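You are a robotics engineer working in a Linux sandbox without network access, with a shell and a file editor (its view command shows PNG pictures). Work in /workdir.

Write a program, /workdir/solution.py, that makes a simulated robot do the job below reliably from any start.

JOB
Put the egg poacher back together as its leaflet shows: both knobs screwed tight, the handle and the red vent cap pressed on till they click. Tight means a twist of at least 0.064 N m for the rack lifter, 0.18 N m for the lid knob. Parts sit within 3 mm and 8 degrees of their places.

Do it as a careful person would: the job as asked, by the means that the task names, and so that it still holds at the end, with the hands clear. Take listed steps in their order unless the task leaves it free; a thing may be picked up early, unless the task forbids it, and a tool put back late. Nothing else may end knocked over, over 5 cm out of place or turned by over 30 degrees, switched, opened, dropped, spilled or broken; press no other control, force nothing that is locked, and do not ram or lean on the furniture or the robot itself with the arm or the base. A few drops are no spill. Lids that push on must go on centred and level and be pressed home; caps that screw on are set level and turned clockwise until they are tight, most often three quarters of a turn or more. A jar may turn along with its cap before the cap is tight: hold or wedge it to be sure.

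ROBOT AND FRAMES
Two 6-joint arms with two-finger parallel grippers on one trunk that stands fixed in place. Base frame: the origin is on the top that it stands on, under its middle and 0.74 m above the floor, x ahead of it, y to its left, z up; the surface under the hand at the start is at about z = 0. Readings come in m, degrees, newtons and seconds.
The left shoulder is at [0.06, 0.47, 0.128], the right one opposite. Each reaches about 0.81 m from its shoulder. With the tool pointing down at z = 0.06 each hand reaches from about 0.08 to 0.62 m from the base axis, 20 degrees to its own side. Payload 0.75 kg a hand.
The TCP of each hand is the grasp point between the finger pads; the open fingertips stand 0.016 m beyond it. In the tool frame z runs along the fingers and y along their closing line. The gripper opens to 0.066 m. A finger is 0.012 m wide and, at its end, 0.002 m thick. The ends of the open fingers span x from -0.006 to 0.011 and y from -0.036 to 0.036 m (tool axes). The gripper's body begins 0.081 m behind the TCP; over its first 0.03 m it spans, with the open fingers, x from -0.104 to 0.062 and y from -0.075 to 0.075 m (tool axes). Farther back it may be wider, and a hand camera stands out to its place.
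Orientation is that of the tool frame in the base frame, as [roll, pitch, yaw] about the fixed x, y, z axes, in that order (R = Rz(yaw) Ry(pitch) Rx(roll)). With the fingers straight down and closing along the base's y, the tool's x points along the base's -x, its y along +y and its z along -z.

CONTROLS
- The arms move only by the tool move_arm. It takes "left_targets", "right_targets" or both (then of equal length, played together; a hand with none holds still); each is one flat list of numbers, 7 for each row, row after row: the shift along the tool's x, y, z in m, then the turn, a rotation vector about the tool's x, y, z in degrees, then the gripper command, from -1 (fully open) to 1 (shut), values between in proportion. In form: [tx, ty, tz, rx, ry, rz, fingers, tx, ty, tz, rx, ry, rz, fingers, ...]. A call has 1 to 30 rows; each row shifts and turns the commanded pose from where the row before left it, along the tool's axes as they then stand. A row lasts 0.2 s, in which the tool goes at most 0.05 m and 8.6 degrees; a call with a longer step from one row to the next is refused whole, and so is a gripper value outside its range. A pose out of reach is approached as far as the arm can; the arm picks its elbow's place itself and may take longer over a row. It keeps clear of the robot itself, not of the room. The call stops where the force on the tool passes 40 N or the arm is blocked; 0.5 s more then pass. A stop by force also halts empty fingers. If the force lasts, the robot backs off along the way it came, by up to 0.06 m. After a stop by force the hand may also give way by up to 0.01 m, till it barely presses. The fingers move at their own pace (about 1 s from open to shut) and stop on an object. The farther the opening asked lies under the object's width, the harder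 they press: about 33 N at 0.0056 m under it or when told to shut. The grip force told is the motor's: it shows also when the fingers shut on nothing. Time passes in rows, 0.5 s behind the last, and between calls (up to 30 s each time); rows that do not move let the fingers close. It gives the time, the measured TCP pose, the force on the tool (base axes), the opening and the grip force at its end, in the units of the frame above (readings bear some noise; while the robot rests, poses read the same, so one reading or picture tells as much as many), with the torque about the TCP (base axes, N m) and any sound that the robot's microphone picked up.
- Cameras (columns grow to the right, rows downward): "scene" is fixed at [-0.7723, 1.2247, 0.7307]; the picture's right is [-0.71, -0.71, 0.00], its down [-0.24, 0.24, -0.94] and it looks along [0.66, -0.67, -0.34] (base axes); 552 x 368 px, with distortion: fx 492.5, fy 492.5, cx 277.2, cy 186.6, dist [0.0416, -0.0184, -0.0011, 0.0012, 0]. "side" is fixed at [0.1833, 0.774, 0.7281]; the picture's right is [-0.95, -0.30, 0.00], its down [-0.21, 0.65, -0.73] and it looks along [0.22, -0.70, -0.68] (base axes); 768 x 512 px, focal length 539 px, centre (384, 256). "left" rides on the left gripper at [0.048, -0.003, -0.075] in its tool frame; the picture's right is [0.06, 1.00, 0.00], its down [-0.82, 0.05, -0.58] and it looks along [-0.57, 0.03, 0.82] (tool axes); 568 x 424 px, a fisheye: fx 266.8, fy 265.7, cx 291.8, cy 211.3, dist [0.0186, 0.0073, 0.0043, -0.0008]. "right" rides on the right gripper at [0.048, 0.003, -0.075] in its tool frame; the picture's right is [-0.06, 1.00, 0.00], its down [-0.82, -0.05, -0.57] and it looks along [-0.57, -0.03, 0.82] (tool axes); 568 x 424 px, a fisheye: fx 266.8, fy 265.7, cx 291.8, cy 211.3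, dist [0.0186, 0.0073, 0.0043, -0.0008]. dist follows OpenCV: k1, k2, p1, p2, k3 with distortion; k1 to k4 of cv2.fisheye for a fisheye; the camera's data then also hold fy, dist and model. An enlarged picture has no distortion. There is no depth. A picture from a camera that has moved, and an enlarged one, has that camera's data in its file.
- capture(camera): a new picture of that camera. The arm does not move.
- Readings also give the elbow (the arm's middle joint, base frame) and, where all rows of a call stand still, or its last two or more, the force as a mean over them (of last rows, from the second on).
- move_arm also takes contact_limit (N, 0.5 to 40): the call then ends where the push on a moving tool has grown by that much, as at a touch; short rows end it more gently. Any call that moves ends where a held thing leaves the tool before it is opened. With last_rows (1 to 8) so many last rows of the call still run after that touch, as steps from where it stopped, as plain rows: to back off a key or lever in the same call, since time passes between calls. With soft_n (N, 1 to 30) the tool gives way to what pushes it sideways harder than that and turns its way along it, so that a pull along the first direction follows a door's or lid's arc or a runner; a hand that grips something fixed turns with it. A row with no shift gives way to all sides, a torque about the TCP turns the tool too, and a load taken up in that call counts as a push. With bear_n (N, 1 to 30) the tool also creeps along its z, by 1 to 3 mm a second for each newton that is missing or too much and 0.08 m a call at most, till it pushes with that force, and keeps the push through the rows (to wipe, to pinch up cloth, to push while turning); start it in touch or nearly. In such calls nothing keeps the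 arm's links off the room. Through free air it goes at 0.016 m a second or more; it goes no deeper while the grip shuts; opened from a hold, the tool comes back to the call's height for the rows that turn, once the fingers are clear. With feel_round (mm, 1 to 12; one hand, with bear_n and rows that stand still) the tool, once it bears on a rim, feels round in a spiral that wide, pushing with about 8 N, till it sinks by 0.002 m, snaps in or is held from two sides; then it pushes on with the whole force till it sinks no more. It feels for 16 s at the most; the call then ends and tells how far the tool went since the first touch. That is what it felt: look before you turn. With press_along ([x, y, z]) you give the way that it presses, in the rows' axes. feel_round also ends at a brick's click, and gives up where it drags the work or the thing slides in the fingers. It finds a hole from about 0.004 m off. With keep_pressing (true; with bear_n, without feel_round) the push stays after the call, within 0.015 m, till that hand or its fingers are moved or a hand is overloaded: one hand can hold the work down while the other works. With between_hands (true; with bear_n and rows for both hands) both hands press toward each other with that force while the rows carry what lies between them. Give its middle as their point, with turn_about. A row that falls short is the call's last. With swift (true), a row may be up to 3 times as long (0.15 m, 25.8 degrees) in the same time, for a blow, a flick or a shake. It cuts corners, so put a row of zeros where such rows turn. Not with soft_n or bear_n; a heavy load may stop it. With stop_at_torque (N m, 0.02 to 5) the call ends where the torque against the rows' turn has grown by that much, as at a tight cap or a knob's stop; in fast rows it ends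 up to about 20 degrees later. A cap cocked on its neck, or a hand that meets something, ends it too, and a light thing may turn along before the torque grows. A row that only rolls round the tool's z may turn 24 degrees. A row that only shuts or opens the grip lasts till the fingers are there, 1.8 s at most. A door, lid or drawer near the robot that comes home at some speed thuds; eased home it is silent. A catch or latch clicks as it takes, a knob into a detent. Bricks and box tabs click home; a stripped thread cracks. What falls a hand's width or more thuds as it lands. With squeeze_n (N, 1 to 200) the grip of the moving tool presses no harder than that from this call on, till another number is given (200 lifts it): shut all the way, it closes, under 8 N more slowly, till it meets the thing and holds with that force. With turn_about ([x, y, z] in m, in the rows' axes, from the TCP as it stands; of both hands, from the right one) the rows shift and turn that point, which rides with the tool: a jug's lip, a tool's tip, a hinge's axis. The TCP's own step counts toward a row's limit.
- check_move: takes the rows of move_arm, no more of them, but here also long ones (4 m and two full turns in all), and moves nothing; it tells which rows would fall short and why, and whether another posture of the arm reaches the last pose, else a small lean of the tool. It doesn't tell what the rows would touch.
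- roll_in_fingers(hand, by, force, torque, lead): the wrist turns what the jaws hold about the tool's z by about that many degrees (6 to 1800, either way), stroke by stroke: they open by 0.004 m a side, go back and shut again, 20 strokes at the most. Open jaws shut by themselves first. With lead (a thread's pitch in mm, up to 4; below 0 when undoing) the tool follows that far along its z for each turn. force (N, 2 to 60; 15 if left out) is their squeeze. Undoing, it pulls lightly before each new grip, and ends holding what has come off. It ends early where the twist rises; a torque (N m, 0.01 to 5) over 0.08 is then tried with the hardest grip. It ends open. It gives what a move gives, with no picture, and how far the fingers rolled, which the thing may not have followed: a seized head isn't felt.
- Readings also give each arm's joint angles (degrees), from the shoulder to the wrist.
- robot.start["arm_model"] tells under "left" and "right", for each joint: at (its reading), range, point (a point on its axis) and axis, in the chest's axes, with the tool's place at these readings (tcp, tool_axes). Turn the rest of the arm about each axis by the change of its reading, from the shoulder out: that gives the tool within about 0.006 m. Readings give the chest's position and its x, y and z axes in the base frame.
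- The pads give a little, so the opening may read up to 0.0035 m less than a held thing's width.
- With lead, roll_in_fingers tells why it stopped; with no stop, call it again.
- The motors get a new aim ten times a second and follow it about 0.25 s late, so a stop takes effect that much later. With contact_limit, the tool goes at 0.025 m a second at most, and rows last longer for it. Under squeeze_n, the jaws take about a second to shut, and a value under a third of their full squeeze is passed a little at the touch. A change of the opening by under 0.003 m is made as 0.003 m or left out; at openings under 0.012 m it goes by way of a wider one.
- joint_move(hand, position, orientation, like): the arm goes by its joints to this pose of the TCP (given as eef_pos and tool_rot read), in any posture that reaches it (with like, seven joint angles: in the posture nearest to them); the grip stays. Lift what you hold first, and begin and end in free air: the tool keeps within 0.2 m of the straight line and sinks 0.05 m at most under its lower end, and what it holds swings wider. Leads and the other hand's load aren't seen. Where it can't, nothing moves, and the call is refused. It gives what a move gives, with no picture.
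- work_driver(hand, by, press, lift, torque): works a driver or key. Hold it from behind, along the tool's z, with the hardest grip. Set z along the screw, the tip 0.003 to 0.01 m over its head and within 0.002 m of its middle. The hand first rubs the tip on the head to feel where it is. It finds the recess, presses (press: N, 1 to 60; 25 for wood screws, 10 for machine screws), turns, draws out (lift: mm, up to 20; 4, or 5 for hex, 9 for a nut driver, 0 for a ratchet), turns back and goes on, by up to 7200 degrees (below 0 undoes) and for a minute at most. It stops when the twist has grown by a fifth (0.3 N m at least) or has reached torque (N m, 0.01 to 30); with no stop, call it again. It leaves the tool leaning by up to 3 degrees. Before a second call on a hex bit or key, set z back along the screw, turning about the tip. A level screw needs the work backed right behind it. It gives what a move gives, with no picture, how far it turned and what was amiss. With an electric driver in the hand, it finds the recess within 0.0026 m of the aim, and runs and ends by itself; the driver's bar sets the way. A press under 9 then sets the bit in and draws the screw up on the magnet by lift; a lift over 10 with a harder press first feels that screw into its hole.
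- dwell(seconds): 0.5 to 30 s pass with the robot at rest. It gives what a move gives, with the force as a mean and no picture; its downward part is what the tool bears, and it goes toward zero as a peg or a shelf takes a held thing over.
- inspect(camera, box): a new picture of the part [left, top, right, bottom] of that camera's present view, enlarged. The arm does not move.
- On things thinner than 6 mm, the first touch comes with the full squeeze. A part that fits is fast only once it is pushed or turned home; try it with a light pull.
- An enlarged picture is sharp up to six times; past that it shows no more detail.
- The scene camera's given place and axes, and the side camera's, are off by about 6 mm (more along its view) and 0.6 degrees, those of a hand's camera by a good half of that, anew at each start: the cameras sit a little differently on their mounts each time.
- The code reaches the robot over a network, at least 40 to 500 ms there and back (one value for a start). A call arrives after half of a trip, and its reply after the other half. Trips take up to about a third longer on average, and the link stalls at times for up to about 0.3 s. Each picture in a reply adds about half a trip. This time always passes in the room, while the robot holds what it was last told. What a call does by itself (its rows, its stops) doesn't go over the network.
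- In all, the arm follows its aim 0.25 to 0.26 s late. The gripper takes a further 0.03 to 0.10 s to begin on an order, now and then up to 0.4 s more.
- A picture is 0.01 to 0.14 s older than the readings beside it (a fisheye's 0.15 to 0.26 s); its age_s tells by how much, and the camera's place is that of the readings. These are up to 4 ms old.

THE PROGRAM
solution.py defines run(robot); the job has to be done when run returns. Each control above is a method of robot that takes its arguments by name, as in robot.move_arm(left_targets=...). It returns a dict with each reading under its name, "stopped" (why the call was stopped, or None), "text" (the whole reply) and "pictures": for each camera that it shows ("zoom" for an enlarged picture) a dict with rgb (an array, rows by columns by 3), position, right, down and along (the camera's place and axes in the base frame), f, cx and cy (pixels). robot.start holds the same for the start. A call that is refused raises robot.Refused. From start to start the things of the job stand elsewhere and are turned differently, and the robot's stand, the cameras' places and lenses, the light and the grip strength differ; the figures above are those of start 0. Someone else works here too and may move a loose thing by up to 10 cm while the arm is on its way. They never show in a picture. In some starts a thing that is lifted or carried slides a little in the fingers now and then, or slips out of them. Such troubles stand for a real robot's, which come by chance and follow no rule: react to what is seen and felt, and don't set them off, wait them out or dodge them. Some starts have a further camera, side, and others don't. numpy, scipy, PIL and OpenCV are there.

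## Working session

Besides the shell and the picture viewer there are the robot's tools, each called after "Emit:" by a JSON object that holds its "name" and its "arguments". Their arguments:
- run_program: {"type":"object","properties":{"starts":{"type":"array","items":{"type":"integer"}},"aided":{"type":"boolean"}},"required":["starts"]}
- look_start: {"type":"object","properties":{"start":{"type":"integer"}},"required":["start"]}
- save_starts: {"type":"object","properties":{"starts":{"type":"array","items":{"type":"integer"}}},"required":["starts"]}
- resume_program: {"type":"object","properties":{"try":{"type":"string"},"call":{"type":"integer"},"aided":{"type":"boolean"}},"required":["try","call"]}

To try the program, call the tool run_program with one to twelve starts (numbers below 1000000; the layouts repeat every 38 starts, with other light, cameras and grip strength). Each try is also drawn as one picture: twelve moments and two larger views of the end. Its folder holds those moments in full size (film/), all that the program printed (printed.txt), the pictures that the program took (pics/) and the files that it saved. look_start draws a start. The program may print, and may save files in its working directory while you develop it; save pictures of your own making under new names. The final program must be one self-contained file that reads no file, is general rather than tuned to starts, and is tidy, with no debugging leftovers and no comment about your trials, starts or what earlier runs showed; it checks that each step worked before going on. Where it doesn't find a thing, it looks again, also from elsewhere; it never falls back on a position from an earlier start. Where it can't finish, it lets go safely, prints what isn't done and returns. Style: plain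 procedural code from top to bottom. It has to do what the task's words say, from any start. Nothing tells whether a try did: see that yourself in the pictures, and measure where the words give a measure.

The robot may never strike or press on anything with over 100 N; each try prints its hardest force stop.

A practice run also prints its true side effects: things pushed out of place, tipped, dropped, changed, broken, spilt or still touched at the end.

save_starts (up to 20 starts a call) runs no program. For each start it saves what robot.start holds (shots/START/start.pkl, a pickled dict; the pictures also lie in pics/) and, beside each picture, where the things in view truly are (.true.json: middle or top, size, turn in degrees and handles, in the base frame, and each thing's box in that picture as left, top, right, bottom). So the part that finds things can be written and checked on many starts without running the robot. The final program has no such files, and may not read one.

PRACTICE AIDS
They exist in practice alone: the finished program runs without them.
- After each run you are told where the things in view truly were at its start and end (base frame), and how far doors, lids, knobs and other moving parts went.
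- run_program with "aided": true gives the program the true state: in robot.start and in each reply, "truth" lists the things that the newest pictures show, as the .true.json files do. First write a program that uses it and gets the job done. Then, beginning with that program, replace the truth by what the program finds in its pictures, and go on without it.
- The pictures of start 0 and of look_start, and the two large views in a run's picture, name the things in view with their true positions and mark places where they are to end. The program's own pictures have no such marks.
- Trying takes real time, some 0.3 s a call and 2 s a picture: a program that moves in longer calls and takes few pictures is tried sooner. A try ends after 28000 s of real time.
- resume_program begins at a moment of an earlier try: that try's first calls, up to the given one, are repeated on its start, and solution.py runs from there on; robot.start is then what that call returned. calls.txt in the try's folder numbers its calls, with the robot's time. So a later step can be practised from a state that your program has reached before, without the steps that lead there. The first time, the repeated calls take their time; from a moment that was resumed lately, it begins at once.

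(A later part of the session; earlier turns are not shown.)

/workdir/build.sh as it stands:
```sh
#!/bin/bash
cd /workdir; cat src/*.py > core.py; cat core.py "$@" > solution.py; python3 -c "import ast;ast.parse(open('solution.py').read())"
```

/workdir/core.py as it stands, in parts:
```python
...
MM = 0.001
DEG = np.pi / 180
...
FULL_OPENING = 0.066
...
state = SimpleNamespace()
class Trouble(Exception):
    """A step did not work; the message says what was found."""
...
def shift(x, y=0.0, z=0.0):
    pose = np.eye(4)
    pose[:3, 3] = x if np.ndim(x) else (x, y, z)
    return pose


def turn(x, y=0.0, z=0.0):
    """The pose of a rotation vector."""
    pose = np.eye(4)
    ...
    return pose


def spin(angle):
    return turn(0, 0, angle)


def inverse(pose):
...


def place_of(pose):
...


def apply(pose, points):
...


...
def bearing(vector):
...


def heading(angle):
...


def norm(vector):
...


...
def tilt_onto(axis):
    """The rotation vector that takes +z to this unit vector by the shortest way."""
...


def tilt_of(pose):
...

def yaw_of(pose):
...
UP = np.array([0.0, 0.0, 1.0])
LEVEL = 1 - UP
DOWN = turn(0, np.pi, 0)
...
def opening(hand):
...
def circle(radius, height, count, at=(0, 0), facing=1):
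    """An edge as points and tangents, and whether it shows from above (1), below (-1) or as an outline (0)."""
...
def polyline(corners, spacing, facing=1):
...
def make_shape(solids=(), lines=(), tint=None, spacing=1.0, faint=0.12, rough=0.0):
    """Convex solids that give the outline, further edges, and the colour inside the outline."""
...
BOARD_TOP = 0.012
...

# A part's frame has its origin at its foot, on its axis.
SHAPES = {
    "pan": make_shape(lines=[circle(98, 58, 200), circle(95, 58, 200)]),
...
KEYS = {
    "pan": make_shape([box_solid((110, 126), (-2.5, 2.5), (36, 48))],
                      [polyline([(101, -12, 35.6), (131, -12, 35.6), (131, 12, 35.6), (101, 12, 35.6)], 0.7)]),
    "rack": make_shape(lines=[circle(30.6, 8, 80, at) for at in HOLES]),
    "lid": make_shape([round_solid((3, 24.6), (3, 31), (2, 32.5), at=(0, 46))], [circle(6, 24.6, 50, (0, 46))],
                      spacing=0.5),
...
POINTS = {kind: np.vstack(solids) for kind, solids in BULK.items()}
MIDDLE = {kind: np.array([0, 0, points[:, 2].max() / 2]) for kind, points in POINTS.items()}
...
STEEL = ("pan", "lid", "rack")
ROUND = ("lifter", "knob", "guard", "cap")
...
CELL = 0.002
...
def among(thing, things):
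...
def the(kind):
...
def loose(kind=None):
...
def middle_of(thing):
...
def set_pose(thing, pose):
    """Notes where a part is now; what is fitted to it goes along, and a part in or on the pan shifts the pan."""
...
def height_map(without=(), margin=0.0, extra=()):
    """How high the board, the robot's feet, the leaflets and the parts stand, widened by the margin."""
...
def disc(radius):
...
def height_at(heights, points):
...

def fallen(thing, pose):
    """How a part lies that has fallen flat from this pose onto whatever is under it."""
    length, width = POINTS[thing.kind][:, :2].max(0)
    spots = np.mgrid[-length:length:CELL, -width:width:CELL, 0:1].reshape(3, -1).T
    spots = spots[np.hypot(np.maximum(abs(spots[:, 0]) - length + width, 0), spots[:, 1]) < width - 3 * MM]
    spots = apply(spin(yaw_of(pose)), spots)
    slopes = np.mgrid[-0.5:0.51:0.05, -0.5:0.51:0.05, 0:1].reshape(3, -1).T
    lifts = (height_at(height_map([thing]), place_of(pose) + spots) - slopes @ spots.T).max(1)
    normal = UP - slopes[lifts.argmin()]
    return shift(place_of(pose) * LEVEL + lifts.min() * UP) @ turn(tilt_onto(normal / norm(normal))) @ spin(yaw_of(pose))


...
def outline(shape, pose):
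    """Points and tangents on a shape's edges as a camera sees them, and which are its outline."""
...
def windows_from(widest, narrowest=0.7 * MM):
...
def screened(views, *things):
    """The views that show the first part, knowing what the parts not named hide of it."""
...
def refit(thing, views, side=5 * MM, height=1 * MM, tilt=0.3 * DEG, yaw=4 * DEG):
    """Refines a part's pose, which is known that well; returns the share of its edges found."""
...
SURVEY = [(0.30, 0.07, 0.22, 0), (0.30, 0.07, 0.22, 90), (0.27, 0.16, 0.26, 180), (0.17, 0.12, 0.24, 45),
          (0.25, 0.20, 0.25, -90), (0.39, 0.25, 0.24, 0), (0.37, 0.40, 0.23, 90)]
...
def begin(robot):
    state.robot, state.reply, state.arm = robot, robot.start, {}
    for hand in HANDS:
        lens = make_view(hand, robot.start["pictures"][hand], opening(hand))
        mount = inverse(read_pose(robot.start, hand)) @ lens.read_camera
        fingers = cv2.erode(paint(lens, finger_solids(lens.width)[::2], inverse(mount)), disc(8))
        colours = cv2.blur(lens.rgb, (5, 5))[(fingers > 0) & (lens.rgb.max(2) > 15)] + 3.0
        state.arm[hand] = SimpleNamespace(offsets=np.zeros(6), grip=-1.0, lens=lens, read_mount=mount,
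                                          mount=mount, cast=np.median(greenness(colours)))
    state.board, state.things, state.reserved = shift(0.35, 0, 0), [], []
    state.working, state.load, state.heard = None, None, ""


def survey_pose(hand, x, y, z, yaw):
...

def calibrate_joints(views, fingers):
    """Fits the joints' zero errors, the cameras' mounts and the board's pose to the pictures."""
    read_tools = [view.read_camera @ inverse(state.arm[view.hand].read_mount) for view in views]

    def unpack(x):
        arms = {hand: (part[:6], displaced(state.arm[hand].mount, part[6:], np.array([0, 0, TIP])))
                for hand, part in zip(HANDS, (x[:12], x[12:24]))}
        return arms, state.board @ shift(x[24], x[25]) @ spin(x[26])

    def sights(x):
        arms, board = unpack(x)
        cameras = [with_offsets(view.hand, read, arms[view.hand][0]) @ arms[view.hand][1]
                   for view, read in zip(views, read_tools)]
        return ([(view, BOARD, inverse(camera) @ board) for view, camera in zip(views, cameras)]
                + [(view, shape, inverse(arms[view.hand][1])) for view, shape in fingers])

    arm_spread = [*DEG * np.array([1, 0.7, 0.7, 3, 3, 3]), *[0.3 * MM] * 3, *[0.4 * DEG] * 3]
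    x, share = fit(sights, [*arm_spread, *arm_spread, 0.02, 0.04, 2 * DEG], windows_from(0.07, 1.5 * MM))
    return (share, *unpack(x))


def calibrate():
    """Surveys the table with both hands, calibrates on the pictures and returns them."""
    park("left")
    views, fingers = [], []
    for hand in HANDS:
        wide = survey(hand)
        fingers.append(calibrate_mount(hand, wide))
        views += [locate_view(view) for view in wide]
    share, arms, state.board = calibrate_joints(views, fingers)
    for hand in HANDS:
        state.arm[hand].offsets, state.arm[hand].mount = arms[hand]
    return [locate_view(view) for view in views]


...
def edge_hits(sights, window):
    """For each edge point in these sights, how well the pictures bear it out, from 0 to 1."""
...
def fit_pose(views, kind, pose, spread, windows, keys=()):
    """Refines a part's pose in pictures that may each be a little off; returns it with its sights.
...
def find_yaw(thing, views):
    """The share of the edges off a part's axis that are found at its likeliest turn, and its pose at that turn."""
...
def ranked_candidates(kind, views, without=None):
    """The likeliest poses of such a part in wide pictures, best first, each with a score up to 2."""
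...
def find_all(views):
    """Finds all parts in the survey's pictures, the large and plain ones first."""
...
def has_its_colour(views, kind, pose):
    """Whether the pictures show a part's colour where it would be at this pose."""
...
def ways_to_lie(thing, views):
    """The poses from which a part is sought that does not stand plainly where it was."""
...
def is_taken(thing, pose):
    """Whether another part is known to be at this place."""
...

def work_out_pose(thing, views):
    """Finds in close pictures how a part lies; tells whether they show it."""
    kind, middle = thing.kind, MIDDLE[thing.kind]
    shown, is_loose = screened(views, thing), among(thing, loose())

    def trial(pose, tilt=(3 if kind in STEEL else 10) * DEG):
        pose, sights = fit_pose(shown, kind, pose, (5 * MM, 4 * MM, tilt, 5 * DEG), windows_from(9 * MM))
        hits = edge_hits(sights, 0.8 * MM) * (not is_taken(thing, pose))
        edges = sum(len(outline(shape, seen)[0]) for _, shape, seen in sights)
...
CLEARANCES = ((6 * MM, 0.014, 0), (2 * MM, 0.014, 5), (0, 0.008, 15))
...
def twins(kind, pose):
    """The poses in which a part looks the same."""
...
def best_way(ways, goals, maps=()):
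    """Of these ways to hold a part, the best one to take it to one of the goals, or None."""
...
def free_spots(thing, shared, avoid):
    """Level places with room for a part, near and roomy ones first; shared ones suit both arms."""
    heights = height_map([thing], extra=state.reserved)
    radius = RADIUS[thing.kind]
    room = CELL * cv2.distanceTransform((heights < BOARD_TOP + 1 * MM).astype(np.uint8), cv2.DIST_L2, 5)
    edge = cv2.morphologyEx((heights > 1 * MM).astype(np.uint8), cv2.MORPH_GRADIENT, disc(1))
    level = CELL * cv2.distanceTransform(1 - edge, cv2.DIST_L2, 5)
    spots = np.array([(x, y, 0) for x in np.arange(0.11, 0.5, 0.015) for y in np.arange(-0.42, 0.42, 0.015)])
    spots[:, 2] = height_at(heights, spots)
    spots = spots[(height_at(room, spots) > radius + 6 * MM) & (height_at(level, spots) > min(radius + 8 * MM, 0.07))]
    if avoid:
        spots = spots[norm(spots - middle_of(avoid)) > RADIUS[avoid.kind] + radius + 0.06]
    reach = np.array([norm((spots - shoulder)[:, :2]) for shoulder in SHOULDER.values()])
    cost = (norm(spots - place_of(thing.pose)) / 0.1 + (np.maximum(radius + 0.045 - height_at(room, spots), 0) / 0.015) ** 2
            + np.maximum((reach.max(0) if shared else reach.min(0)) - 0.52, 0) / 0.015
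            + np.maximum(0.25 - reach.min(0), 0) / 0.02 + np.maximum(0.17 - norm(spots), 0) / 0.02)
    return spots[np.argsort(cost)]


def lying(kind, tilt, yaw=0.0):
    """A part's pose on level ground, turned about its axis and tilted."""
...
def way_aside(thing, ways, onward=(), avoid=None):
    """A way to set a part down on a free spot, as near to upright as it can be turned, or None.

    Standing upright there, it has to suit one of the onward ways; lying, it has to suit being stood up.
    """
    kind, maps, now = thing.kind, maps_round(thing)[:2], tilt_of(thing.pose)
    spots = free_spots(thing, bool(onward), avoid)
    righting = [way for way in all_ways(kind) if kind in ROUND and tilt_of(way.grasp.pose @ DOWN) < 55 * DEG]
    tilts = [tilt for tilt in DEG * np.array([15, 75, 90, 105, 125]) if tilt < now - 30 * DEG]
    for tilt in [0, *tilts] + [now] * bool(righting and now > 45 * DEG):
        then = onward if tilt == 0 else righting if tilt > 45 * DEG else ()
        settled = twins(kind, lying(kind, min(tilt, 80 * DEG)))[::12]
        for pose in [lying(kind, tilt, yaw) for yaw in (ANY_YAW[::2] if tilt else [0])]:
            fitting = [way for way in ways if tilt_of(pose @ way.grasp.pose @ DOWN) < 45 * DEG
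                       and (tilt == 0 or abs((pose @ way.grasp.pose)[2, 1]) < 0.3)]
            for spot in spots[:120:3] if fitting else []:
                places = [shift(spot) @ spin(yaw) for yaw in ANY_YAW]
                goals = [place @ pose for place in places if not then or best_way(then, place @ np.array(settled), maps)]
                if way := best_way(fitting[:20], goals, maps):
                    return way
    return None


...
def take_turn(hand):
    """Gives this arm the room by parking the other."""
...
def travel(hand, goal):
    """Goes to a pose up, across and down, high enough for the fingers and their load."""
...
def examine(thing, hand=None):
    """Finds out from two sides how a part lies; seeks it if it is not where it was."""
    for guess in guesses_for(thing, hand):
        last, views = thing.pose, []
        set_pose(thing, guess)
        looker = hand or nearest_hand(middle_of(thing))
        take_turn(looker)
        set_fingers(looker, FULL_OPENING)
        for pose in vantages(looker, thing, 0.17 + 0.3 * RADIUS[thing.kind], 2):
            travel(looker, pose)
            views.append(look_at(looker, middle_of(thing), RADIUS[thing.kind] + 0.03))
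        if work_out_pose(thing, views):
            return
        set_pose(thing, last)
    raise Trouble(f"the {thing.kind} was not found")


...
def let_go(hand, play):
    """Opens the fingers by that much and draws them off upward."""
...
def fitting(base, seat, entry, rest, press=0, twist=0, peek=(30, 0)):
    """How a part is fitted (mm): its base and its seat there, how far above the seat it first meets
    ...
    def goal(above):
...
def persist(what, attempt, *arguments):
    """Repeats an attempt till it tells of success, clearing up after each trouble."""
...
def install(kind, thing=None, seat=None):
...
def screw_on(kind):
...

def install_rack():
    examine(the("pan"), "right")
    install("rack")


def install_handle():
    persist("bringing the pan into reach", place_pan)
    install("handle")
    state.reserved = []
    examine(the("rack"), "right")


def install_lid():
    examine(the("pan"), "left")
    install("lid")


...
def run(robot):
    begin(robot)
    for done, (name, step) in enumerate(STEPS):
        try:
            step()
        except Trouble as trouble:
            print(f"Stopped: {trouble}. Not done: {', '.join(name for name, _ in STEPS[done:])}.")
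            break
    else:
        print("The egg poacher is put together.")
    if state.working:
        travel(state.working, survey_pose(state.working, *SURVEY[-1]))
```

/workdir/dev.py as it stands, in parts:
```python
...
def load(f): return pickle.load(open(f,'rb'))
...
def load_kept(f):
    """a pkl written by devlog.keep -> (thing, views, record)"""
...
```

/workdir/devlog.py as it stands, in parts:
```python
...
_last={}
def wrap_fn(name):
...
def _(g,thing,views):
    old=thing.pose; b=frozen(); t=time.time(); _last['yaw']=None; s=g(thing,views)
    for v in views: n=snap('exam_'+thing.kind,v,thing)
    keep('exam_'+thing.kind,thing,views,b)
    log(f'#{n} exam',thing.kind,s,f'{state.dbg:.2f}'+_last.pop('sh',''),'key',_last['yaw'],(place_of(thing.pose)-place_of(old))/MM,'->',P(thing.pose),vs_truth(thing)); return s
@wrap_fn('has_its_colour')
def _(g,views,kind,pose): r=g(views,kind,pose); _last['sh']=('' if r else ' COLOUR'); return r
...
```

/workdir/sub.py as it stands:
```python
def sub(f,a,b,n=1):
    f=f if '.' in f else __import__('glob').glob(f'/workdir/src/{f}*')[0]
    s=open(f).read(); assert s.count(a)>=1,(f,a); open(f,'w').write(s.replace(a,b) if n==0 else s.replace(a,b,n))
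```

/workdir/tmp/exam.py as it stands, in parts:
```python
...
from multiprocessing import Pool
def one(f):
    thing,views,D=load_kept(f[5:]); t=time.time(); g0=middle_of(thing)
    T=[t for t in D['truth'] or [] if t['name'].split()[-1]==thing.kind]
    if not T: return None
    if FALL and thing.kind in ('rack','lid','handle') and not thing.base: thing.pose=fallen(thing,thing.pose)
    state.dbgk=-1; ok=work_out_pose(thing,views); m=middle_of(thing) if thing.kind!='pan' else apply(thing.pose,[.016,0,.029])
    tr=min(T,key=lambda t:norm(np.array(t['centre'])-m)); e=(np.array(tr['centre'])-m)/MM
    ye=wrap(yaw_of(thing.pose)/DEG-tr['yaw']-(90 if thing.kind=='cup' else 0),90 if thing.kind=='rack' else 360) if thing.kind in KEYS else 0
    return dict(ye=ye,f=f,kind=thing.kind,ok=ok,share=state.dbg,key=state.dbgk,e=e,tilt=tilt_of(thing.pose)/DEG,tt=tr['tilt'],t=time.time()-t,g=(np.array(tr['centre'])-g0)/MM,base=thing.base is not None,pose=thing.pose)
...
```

```bash
cd /workdir
grep -h calibration runs/0[34]*/log.txt | awk '{print $3}' | sort | uniq -c | tr '\n' ' '; echo
./py - <<'EOF'
from sub import sub
old=open('src/45_find.py').read()
a=old.index('def work_out_pose'); 
sub('45',old[a:],'''def likeliest_pose(thing, views):
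    """The pose that explains close pictures of a part best, and the share of its edges that they bear out."""
    kind, middle = thing.kind, MIDDLE[thing.kind]
    shown = screened(views, thing)

    def trial(pose, tilt=(3 if kind in STEEL else 10) * DEG):
        pose, sights = fit_pose(shown, kind, pose, (5 * MM, 4 * MM, tilt, 5 * DEG), windows_from(9 * MM))
        hits = edge_hits(sights, 0.8 * MM) * (not is_taken(thing, pose))
        edges = sum(len(outline(shape, seen)[0]) for _, shape, seen in sights)
        return (hits - 0.5).sum(), hits.sum() / max(len(hits), 0.3 * edges, 1), pose

    def both_ways_up(pose):
        flips = (0, np.pi) if kind in ("lifter", "knob", "cap", "cup") else (0,)
        about = shift(0, 0, 0.0263) if kind == "cup" else shift(middle)
        return [trial(pose @ about @ turn(0, flip, 0) @ inverse(about)) for flip in flips]

    trials = both_ways_up(thing.pose)
    if among(thing, loose()) and max(trials, key=first)[1] < 0.8:
        trials += map(trial, ways_to_lie(thing, views))
        for count in (3, 2):
            for _, _, pose in sorted(trials, key=first)[-count:]:
                trials += both_ways_up(pose)
    _, share, pose = max(trials, key=first)
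    if tilt_of(pose) < 35 * DEG:
        _, upright_share, upright = trial(shift(apply(pose, middle)) @ spin(yaw_of(pose)) @ shift(-middle), 0.1 * DEG)
        if upright_share > 0.85 * share:
            return upright, upright_share
    return pose, share


def work_out_pose(thing, views):
    """Finds in close pictures how a part lies; tells whether they show it."""
    kind = thing.kind
    pose, share = likeliest_pose(thing, views)
    if share < (0.55 if among(thing, loose()) else 0.4) or not has_its_colour(screened(views, thing), kind, pose):
        return False
    if kind in ROUND and tilt_of(pose) > 2 * DEG:
        pose = shift(place_of(pose)) @ spin(bearing(pose[:3, 2])) @ turn(0, tilt_of(pose), 0)
    set_pose(thing, pose)
    if kind in KEYS:
        share, pose = find_yaw(thing, views)
        if share > 0.5 or kind != "pan":
            set_pose(thing, pose)
    return True

''')
sub('40','''    state.working, state.load, state.heard = None, None, ""
''','''    state.working, state.heard = None, ""
    state.load = state.grasp = state.in_hand = state.taken_from = None
''')
sub('40','''def calibrate_joints(views, fingers):
    """Fits the joints' zero errors, the cameras' mounts and the board's pose to the pictures."""
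''','''def calibrate_joints(views, fingers, guess):
    """Fits the joints' zero errors, the cameras' mounts and the board's pose (from a guess) to the pictures."""
''')
sub('40','''state.board @ shift(x[24], x[25])''','''guess @ shift(x[24], x[25])''')
sub('40','''    share, arms, state.board = calibrate_joints(views, fingers)
''','''    for aside in (0, 0.06, -0.06):
        share, arms, state.board = calibrate_joints(views, fingers, shift(0.35, aside, 0))
        if share > 0.6:
            break
    else:
        raise Trouble("the board's edges were not found")
''')
sub('40','''    state.board, state.things, state.reserved = shift(0.35, 0, 0), [], []''','''    state.board, state.things, state.reserved = None, [], []''')
sub('60','''        if work_out_pose(thing, views):
            return
''','''        if work_out_pose(thing, views):
            return True
''')
sub('70','''def install_rack():
    examine(the("pan"), "right")
''','''def check(kind, hand):
    persist(f"looking at the {kind}", examine, the(kind), hand)


def install_rack():
    check("pan", "right")
''')
sub('70','''    state.reserved = []
    examine(the("rack"), "right")
''','''    state.reserved = []
    check("rack", "right")
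''')
sub('70','''def install_lid():
    examine(the("pan"), "left")
''','''def install_lid():
    check("pan", "left")
''')
sub('70','''    if state.working:
        travel(state.working, survey_pose(state.working, *SURVEY[-1]))''','''    try:
        take_turn(None)
    except Trouble as trouble:
        print(f"The hand could not be parked: {trouble}.")''')
s=open('devlog.py').read()
s=s.replace("f'{state.dbg:.2f}'","f\"{_last['dbg']:.2f}\"").replace("@wrap_fn('has_its_colour')","@wrap_fn('likeliest_pose')\ndef _(g,*a): r=g(*a); _last['dbg']=r[1]; return r\n@wrap_fn('has_its_colour')")
open('devlog.py','w').write(s)
s=open('tmp/exam.py').read()
s=s.replace("def one(f):","_g,_y=C.likeliest_pose,C.find_yaw\ndef _l(*a): r=_g(*a); state.dbg=r[1]; return r\ndef _k(*a): r=_y(*a); state.dbgk=r[0]; return r\nC.likeliest_pose,C.find_yaw=_l,_k\ndef one(f):")
open('tmp/exam.py','w').write(s)
EOF
./build.sh; awk 'length>120 {print FILENAME":"FNR": "$0}' src/*.py; python3 -m pyflakes core.py 2>&1 | head; grep -n "state.board" tmp/mc.py dev.py | head
```

```text
      1 0.8       2 0.81       3 0.82       3 0.83       1 0.84       1 0.85       5 0.86       4 0.87       4 0.88       4 0.89       1 0.9       2 0.91       3 0.92 
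src/20_motion.py:15:     if lost and (opening(hand) < max(state.grasp.width - 8 * MM, 1 * MM) or "left the tool" in (reply["stopped"] or "")):
src/25_shapes.py:93:     "handle": make_shape(lines=[polyline([(x, y, 17.6) for x, y in ((-69, -3), (-52, -3), (-52, 3), (-69, 3), (-69, -3))], 0.7),
src/25_shapes.py:204:     return shift(place_of(pose) * LEVEL + lifts.min() * UP) @ turn(tilt_onto(normal / norm(normal))) @ spin(yaw_of(pose))
src/45_find.py:140:         moved, sights = fit_pose(views, thing.kind, pose, (0.5 * MM, 0.5 * MM, 0.5 * DEG, 3 * DEG), windows_from(4 * MM), keys)
src/45_find.py:202:         poses += [fallen(thing, shift(way) @ thing.pose) for way in [0 * UP] + [0.012 * heading(yaw) for yaw in ANY_YAW[::4]]]
src/45_find.py:207:     return poses + [shift(middle) @ turn(rotation) @ spin(yaw_of(thing.pose)) @ shift(-MIDDLE[kind]) for rotation in turns]
src/50_plan.py:152:     cost = (norm(spots - place_of(thing.pose)) / 0.1 + (np.maximum(radius + 0.045 - height_at(room, spots), 0) / 0.015) ** 2
src/50_plan.py:181:                 goals = [place @ pose for place in places if not then or best_way(then, place @ np.array(settled), maps)]
src/60_handle.py:17:         hanging = np.vstack([apply(pose @ state.in_hand, POINTS[state.load.kind]) - place_of(pose) for pose in (now, goal)])
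src/60_handle.py:23:     under = max(height_at(heights, path + reach * t * heading(way)).max() for way in ANY_YAW for t in np.linspace(0, 1, 6))
src/70_steps.py:39:         hovers = [shift(goal(0)[:3, :3] @ (how.peek * [1, side, 1]) * LEVEL) @ goal(how.entry + 0.03) for side in (1, -1)]
src/70_steps.py:187:         near = CELL * cv2.distanceTransform((~tall | (height_map(state.things) > 0.045)).astype(np.uint8), cv2.DIST_L2, 5)
src/70_steps.py:188:         if height_at(near, apply(thing.pose, POINTS[thing.kind])).min() < 6 * MM or height_at(near, middle_of(thing)) < 0.032:
src/70_steps.py:384: STEPS = [("finding the parts", lambda: find_all(calibrate())), ("the rack", install_rack), ("the handle", install_handle),
python3.13: No module named pyflakes
tmp/mc.py:6:    state.board=shift(b['centre'][0],b['centre'][1],0)@spin((b['yaw']+90)*DEG)
dev.py:36:    share,arms,board=calibrate_joints(V,state.board)
dev.py:38:    state.board=board
dev.py:46:    state.board=S['board']
dev.py:53:    off=state.board@inverse(shift(b['centre'][0],b['centre'][1],0)@spin((b['yaw']+90)*DEG)); out=[]
dev.py:71:    _,V,D=load_kept(run+'/000_survey.pkl'); state.board=shift(.35,0,0)
dev.py:75:    share,arms,state.board=calibrate_joints(V,F)
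```

```bash
cd /workdir && ./py - <<'EOF'
from sub import sub
sub('20','''    if lost and (opening(hand) < max(state.grasp.width - 8 * MM, 1 * MM) or "left the tool" in (reply["stopped"] or "")):
''','''    told = "left the tool" in (reply["stopped"] or "")
    if lost and (told or opening(hand) < max(state.grasp.width - 8 * MM, 1 * MM)):
''')
sub('25','''    "handle": make_shape(lines=[polyline([(x, y, 17.6) for x, y in ((-69, -3), (-52, -3), (-52, 3), (-69, 3), (-69, -3))], 0.7),
                                circle(3.8, 17.6, 34, (61.6, 0))]),''','''    "handle": make_shape(lines=[polyline(SLOT, 0.7), circle(3.8, 17.6, 34, (61.6, 0))]),''')
sub('25','''
# A part's frame has''','''SLOT = [(x, y, 17.6) for x, y in ((-69, -3), (-52, -3), (-52, 3), (-69, 3), (-69, -3))]

# A part's frame has''')
sub('25','''    return shift(place_of(pose) * LEVEL + lifts.min() * UP) @ turn(tilt_onto(normal / norm(normal))) @ spin(yaw_of(pose))''','''    slant = turn(tilt_onto(normal / norm(normal)))
    return shift(place_of(pose) * LEVEL + lifts.min() * UP) @ slant @ spin(yaw_of(pose))''')
sub('45','''        moved, sights = fit_pose(views, thing.kind, pose, (0.5 * MM, 0.5 * MM, 0.5 * DEG, 3 * DEG), windows_from(4 * MM), keys)
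''','''        spread = (0.5 * MM, 0.5 * MM, 0.5 * DEG, 3 * DEG)
        moved, sights = fit_pose(views, thing.kind, pose, spread, windows_from(4 * MM), keys)
''')
sub('45','''        poses += [fallen(thing, shift(way) @ thing.pose) for way in [0 * UP] + [0.012 * heading(yaw) for yaw in ANY_YAW[::4]]]
''','''        asides = [np.zeros(3)] + [0.012 * heading(yaw) for yaw in ANY_YAW[::4]]
        poses += [fallen(thing, shift(aside) @ thing.pose) for aside in asides]
''')
sub('45','''    return poses + [shift(middle) @ turn(rotation) @ spin(yaw_of(thing.pose)) @ shift(-MIDDLE[kind]) for rotation in turns]''','''    centred = spin(yaw_of(thing.pose)) @ shift(-MIDDLE[kind])
    return poses + [shift(middle) @ turn(rotation) @ centred for rotation in turns]''')
sub('50','''    cost = (norm(spots - place_of(thing.pose)) / 0.1 + (np.maximum(radius + 0.045 - height_at(room, spots), 0) / 0.015) ** 2
''','''    cost = (norm(spots - place_of(thing.pose)) / 0.1
            + (np.maximum(radius + 0.045 - height_at(room, spots), 0) / 0.015) ** 2
''')
sub('50','''                goals = [place @ pose for place in places if not then or best_way(then, place @ np.array(settled), maps)]
''','''                goals = [place @ pose for place in places if not then or best_way(then, place @ settled, maps)]
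''')
sub('50','''settled = twins(kind, lying(kind, min(tilt, 80 * DEG)))[::12]''','''settled = np.array(twins(kind, lying(kind, min(tilt, 80 * DEG)))[::12])''')
sub('50','''            fitting = [way for way in ways if tilt_of(pose @ way.grasp.pose @ DOWN) < 45 * DEG
                       and (tilt == 0 or abs((pose @ way.grasp.pose)[2, 1]) < 0.3)]
            for spot in spots[:120:3] if fitting else []:''','''            usable = [way for way in ways if tilt_of(pose @ way.grasp.pose @ DOWN) < 45 * DEG
                      and (tilt == 0 or abs((pose @ way.grasp.pose)[2, 1]) < 0.3)]
            for spot in spots[:120:3] if usable else []:''')
sub('50','best_way(fitting[:20], goals, maps)','best_way(usable[:20], goals, maps)')
sub('60','''        hanging = np.vstack([apply(pose @ state.in_hand, POINTS[state.load.kind]) - place_of(pose) for pose in (now, goal)])
''','''        held = apply(state.in_hand, POINTS[state.load.kind])
        hanging = np.vstack([apply(pose, held) - place_of(pose) for pose in (now, goal)])
''')
sub('60','''    under = max(height_at(heights, path + reach * t * heading(way)).max() for way in ANY_YAW for t in np.linspace(0, 1, 6))
''','''    under = max(height_at(heights, path + out * heading(way)).max()
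                for way in ANY_YAW for out in np.linspace(0, reach, 6))
''')
sub('70','''        hovers = [shift(goal(0)[:3, :3] @ (how.peek * [1, side, 1]) * LEVEL) @ goal(how.entry + 0.03) for side in (1, -1)]
''','''        hovers = [shift(goal(0)[:3, :3] @ (how.peek * [1, side, 1]) * LEVEL) @ goal(how.entry + 0.03)
                  for side in (1, -1)]
''')
sub('70','''        near = CELL * cv2.distanceTransform((~tall | (height_map(state.things) > 0.045)).astype(np.uint8), cv2.DIST_L2, 5)
        if height_at(near, apply(thing.pose, POINTS[thing.kind])).min() < 6 * MM or height_at(near, middle_of(thing)) < 0.032:
''','''        gaps = distance_from(tall & (height_map(state.things) <= 0.045))
        nearest = height_at(gaps, apply(thing.pose, POINTS[thing.kind])).min()
        if nearest < 6 * MM or height_at(gaps, middle_of(thing)) < 0.032:
''')
sub('25','''def fallen(''','''def distance_from(cells):
    """A map of how far it is to the nearest of these cells."""
    return CELL * cv2.distanceTransform((cells == 0).astype(np.uint8), cv2.DIST_L2, 5)


def fallen(''')
sub('50','''    room = CELL * cv2.distanceTransform((heights < BOARD_TOP + 1 * MM).astype(np.uint8), cv2.DIST_L2, 5)
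    edge = cv2.morphologyEx((heights > 1 * MM).astype(np.uint8), cv2.MORPH_GRADIENT, disc(1))
    level = CELL * cv2.distanceTransform(1 - edge, cv2.DIST_L2, 5)
''','''    room = distance_from(heights > BOARD_TOP + 1 * MM)
    level = distance_from(cv2.morphologyEx((heights > 1 * MM).astype(np.uint8), cv2.MORPH_GRADIENT, disc(1)))
''')
old=open('src/70_steps.py').read()
a=old.index('STEPS = ['); b=old.index('def run')
sub('70',old[a:b],'''STEPS = [
    ("finding the parts", lambda: find_all(calibrate())),
    ("the rack", install_rack),
    ("the handle", install_handle),
    ("the cups", install_cups),
    ("the rack lifter", lambda: screw_on("lifter")),
    ("the lid", install_lid),
    ("the vent cap", lambda: install("cap")),
    ("the finger guard", lambda: install("guard")),
    ("the lid knob", lambda: screw_on("knob")),
]


''')
EOF
./build.sh; awk 'length>120 {print FILENAME":"FNR": "$0}' src/*.py; sed -i 's/calibrate_joints(V,F)/calibrate_joints(V,F,shift(.35,0,0))/' dev.py; ./py tmp/mc.py 0 6 9 14 ; cat > tmp/t.py <<'E'
from dev import *
thing,views,D=load_kept('040_start19/051_exam_cup.pkl')
for t in state.things:
    print(t.kind,work_out_pose(t,[]),len(ranked_candidates(t.kind,[],t)),refit(t,[]),end='; ')
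import ast,re
src=open('core.py').read(); tree=ast.parse(src)
names=[n.name for n in tree.body if isinstance(n,(ast.FunctionDef,ast.ClassDef))]+[t.id for n in tree.body if isinstance(n,ast.Assign) for T in n.targets for t in ast.walk(T) if isinstance(t,ast.Name)]
print([n for n in names if len(re.findall(r'\b'+n+r'\b',src))<2])
for f in ast.walk(tree):
    if isinstance(f,ast.FunctionDef):
        st={n.id for n in ast.walk(f) if isinstance(n,ast.Name) and isinstance(n.ctx,ast.Store)}|{a.arg for a in f.args.args}; ld={n.id for n in ast.walk(f) if isinstance(n,ast.Name) and isinstance(n.ctx,ast.Load)}
        if st-ld-{'_'}: print(f.name,'unused',st-ld)
        if st&set(names): print(f.name,'shadows',st&set(names))
E
./py tmp/t.py
```

```text
0 0 FAIL looking at the pan could not be done 0s []
6 6 FAIL looking at the pan could not be done 0s []
9 9 FAIL looking at the pan could not be done 0s []
14 14 FAIL looking at the pan could not be done 0s []
pan False 3 0.0; lid False 3 0.0; rack False 3 0.0; cup False 3 0.0; cup False 3 0.0; cup False 3 0.0; cup False 3 0.0; cap False 3 0.0; handle False 3 0.0; guard False 3 0.0; lifter False 3 0.0; knob False 3 0.0; []
outline shadows {'run'}
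clearance shadows {'play'}
let_go shadows {'play'}
```

```bash
cd /workdir && grep -n "examine" tmp/mc.py; ./py - <<'EOF'
from sub import sub
sub('30','''        run = np.r_[0, np.cumsum(norm(np.diff(corners, axis=0)))]
        at = np.arange(shape.spacing / 2, run[-1], shape.spacing)
        edge = np.searchsorted(run, at) - 1
        way = (corners[edge + 1] - corners[edge]) / np.diff(run)[edge, None]
        spots = corners[edge] + way * (at - run[edge])[:, None]''','''        length = np.r_[0, np.cumsum(norm(np.diff(corners, axis=0)))]
        at = np.arange(shape.spacing / 2, length[-1], shape.spacing)
        edge = np.searchsorted(length, at) - 1
        way = (corners[edge + 1] - corners[edge]) / np.diff(length)[edge, None]
        spots = corners[edge] + way * (at - length[edge])[:, None]''')
sub('50','''(_, play, cost) in zip(maps, CLEARANCES):
        gap = min(grasp.width + play, FULL_OPENING)''','''(_, slack, cost) in zip(maps, CLEARANCES):
        gap = min(grasp.width + slack, FULL_OPENING)''')
sub('60','def let_go(hand, play):','def let_go(hand, slack):')
sub('60','state.grasp.width + play)','state.grasp.width + slack)')
EOF
sed -i -E 's/(C\.examine *= *lambda[^:]*): *None/\1: True/' tmp/mc.py; grep -n "examine" tmp/mc.py; ./build.sh;  ./py tmp/mc.py 0 6 9 14
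```

```text
27:def examine(thing,hand=None):
47:for f in (examine,pick,put_down,offer,drag_pan,free_the_hand): setattr(C,f.__name__,f)
27:def examine(thing,hand=None):
47:for f in (examine,pick,put_down,offer,drag_pan,free_the_hand): setattr(C,f.__name__,f)
0 0 FAIL looking at the pan could not be done 0s []
6 6 FAIL looking at the pan could not be done 0s []
9 9 FAIL looking at the pan could not be done 0s []
14 14 FAIL looking at the pan could not be done 0s []
```

```bash
cd /workdir && sed -i 's/^for f in (examine,pick/_ex=examine\ndef examine(*a): _ex(*a); return True\nfor f in (examine,pick/' tmp/mc.py; ./py tmp/mc.py 0 6 9 14; ./build.sh devlog.py
```

```text
0 0 ok 2s []
6 6 ok 2s ['aside handle 0']
9 9 ok 2s ['aside knob 0', 'aside lifter 105']
14 14 ok 2s ['aside knob 0']
```

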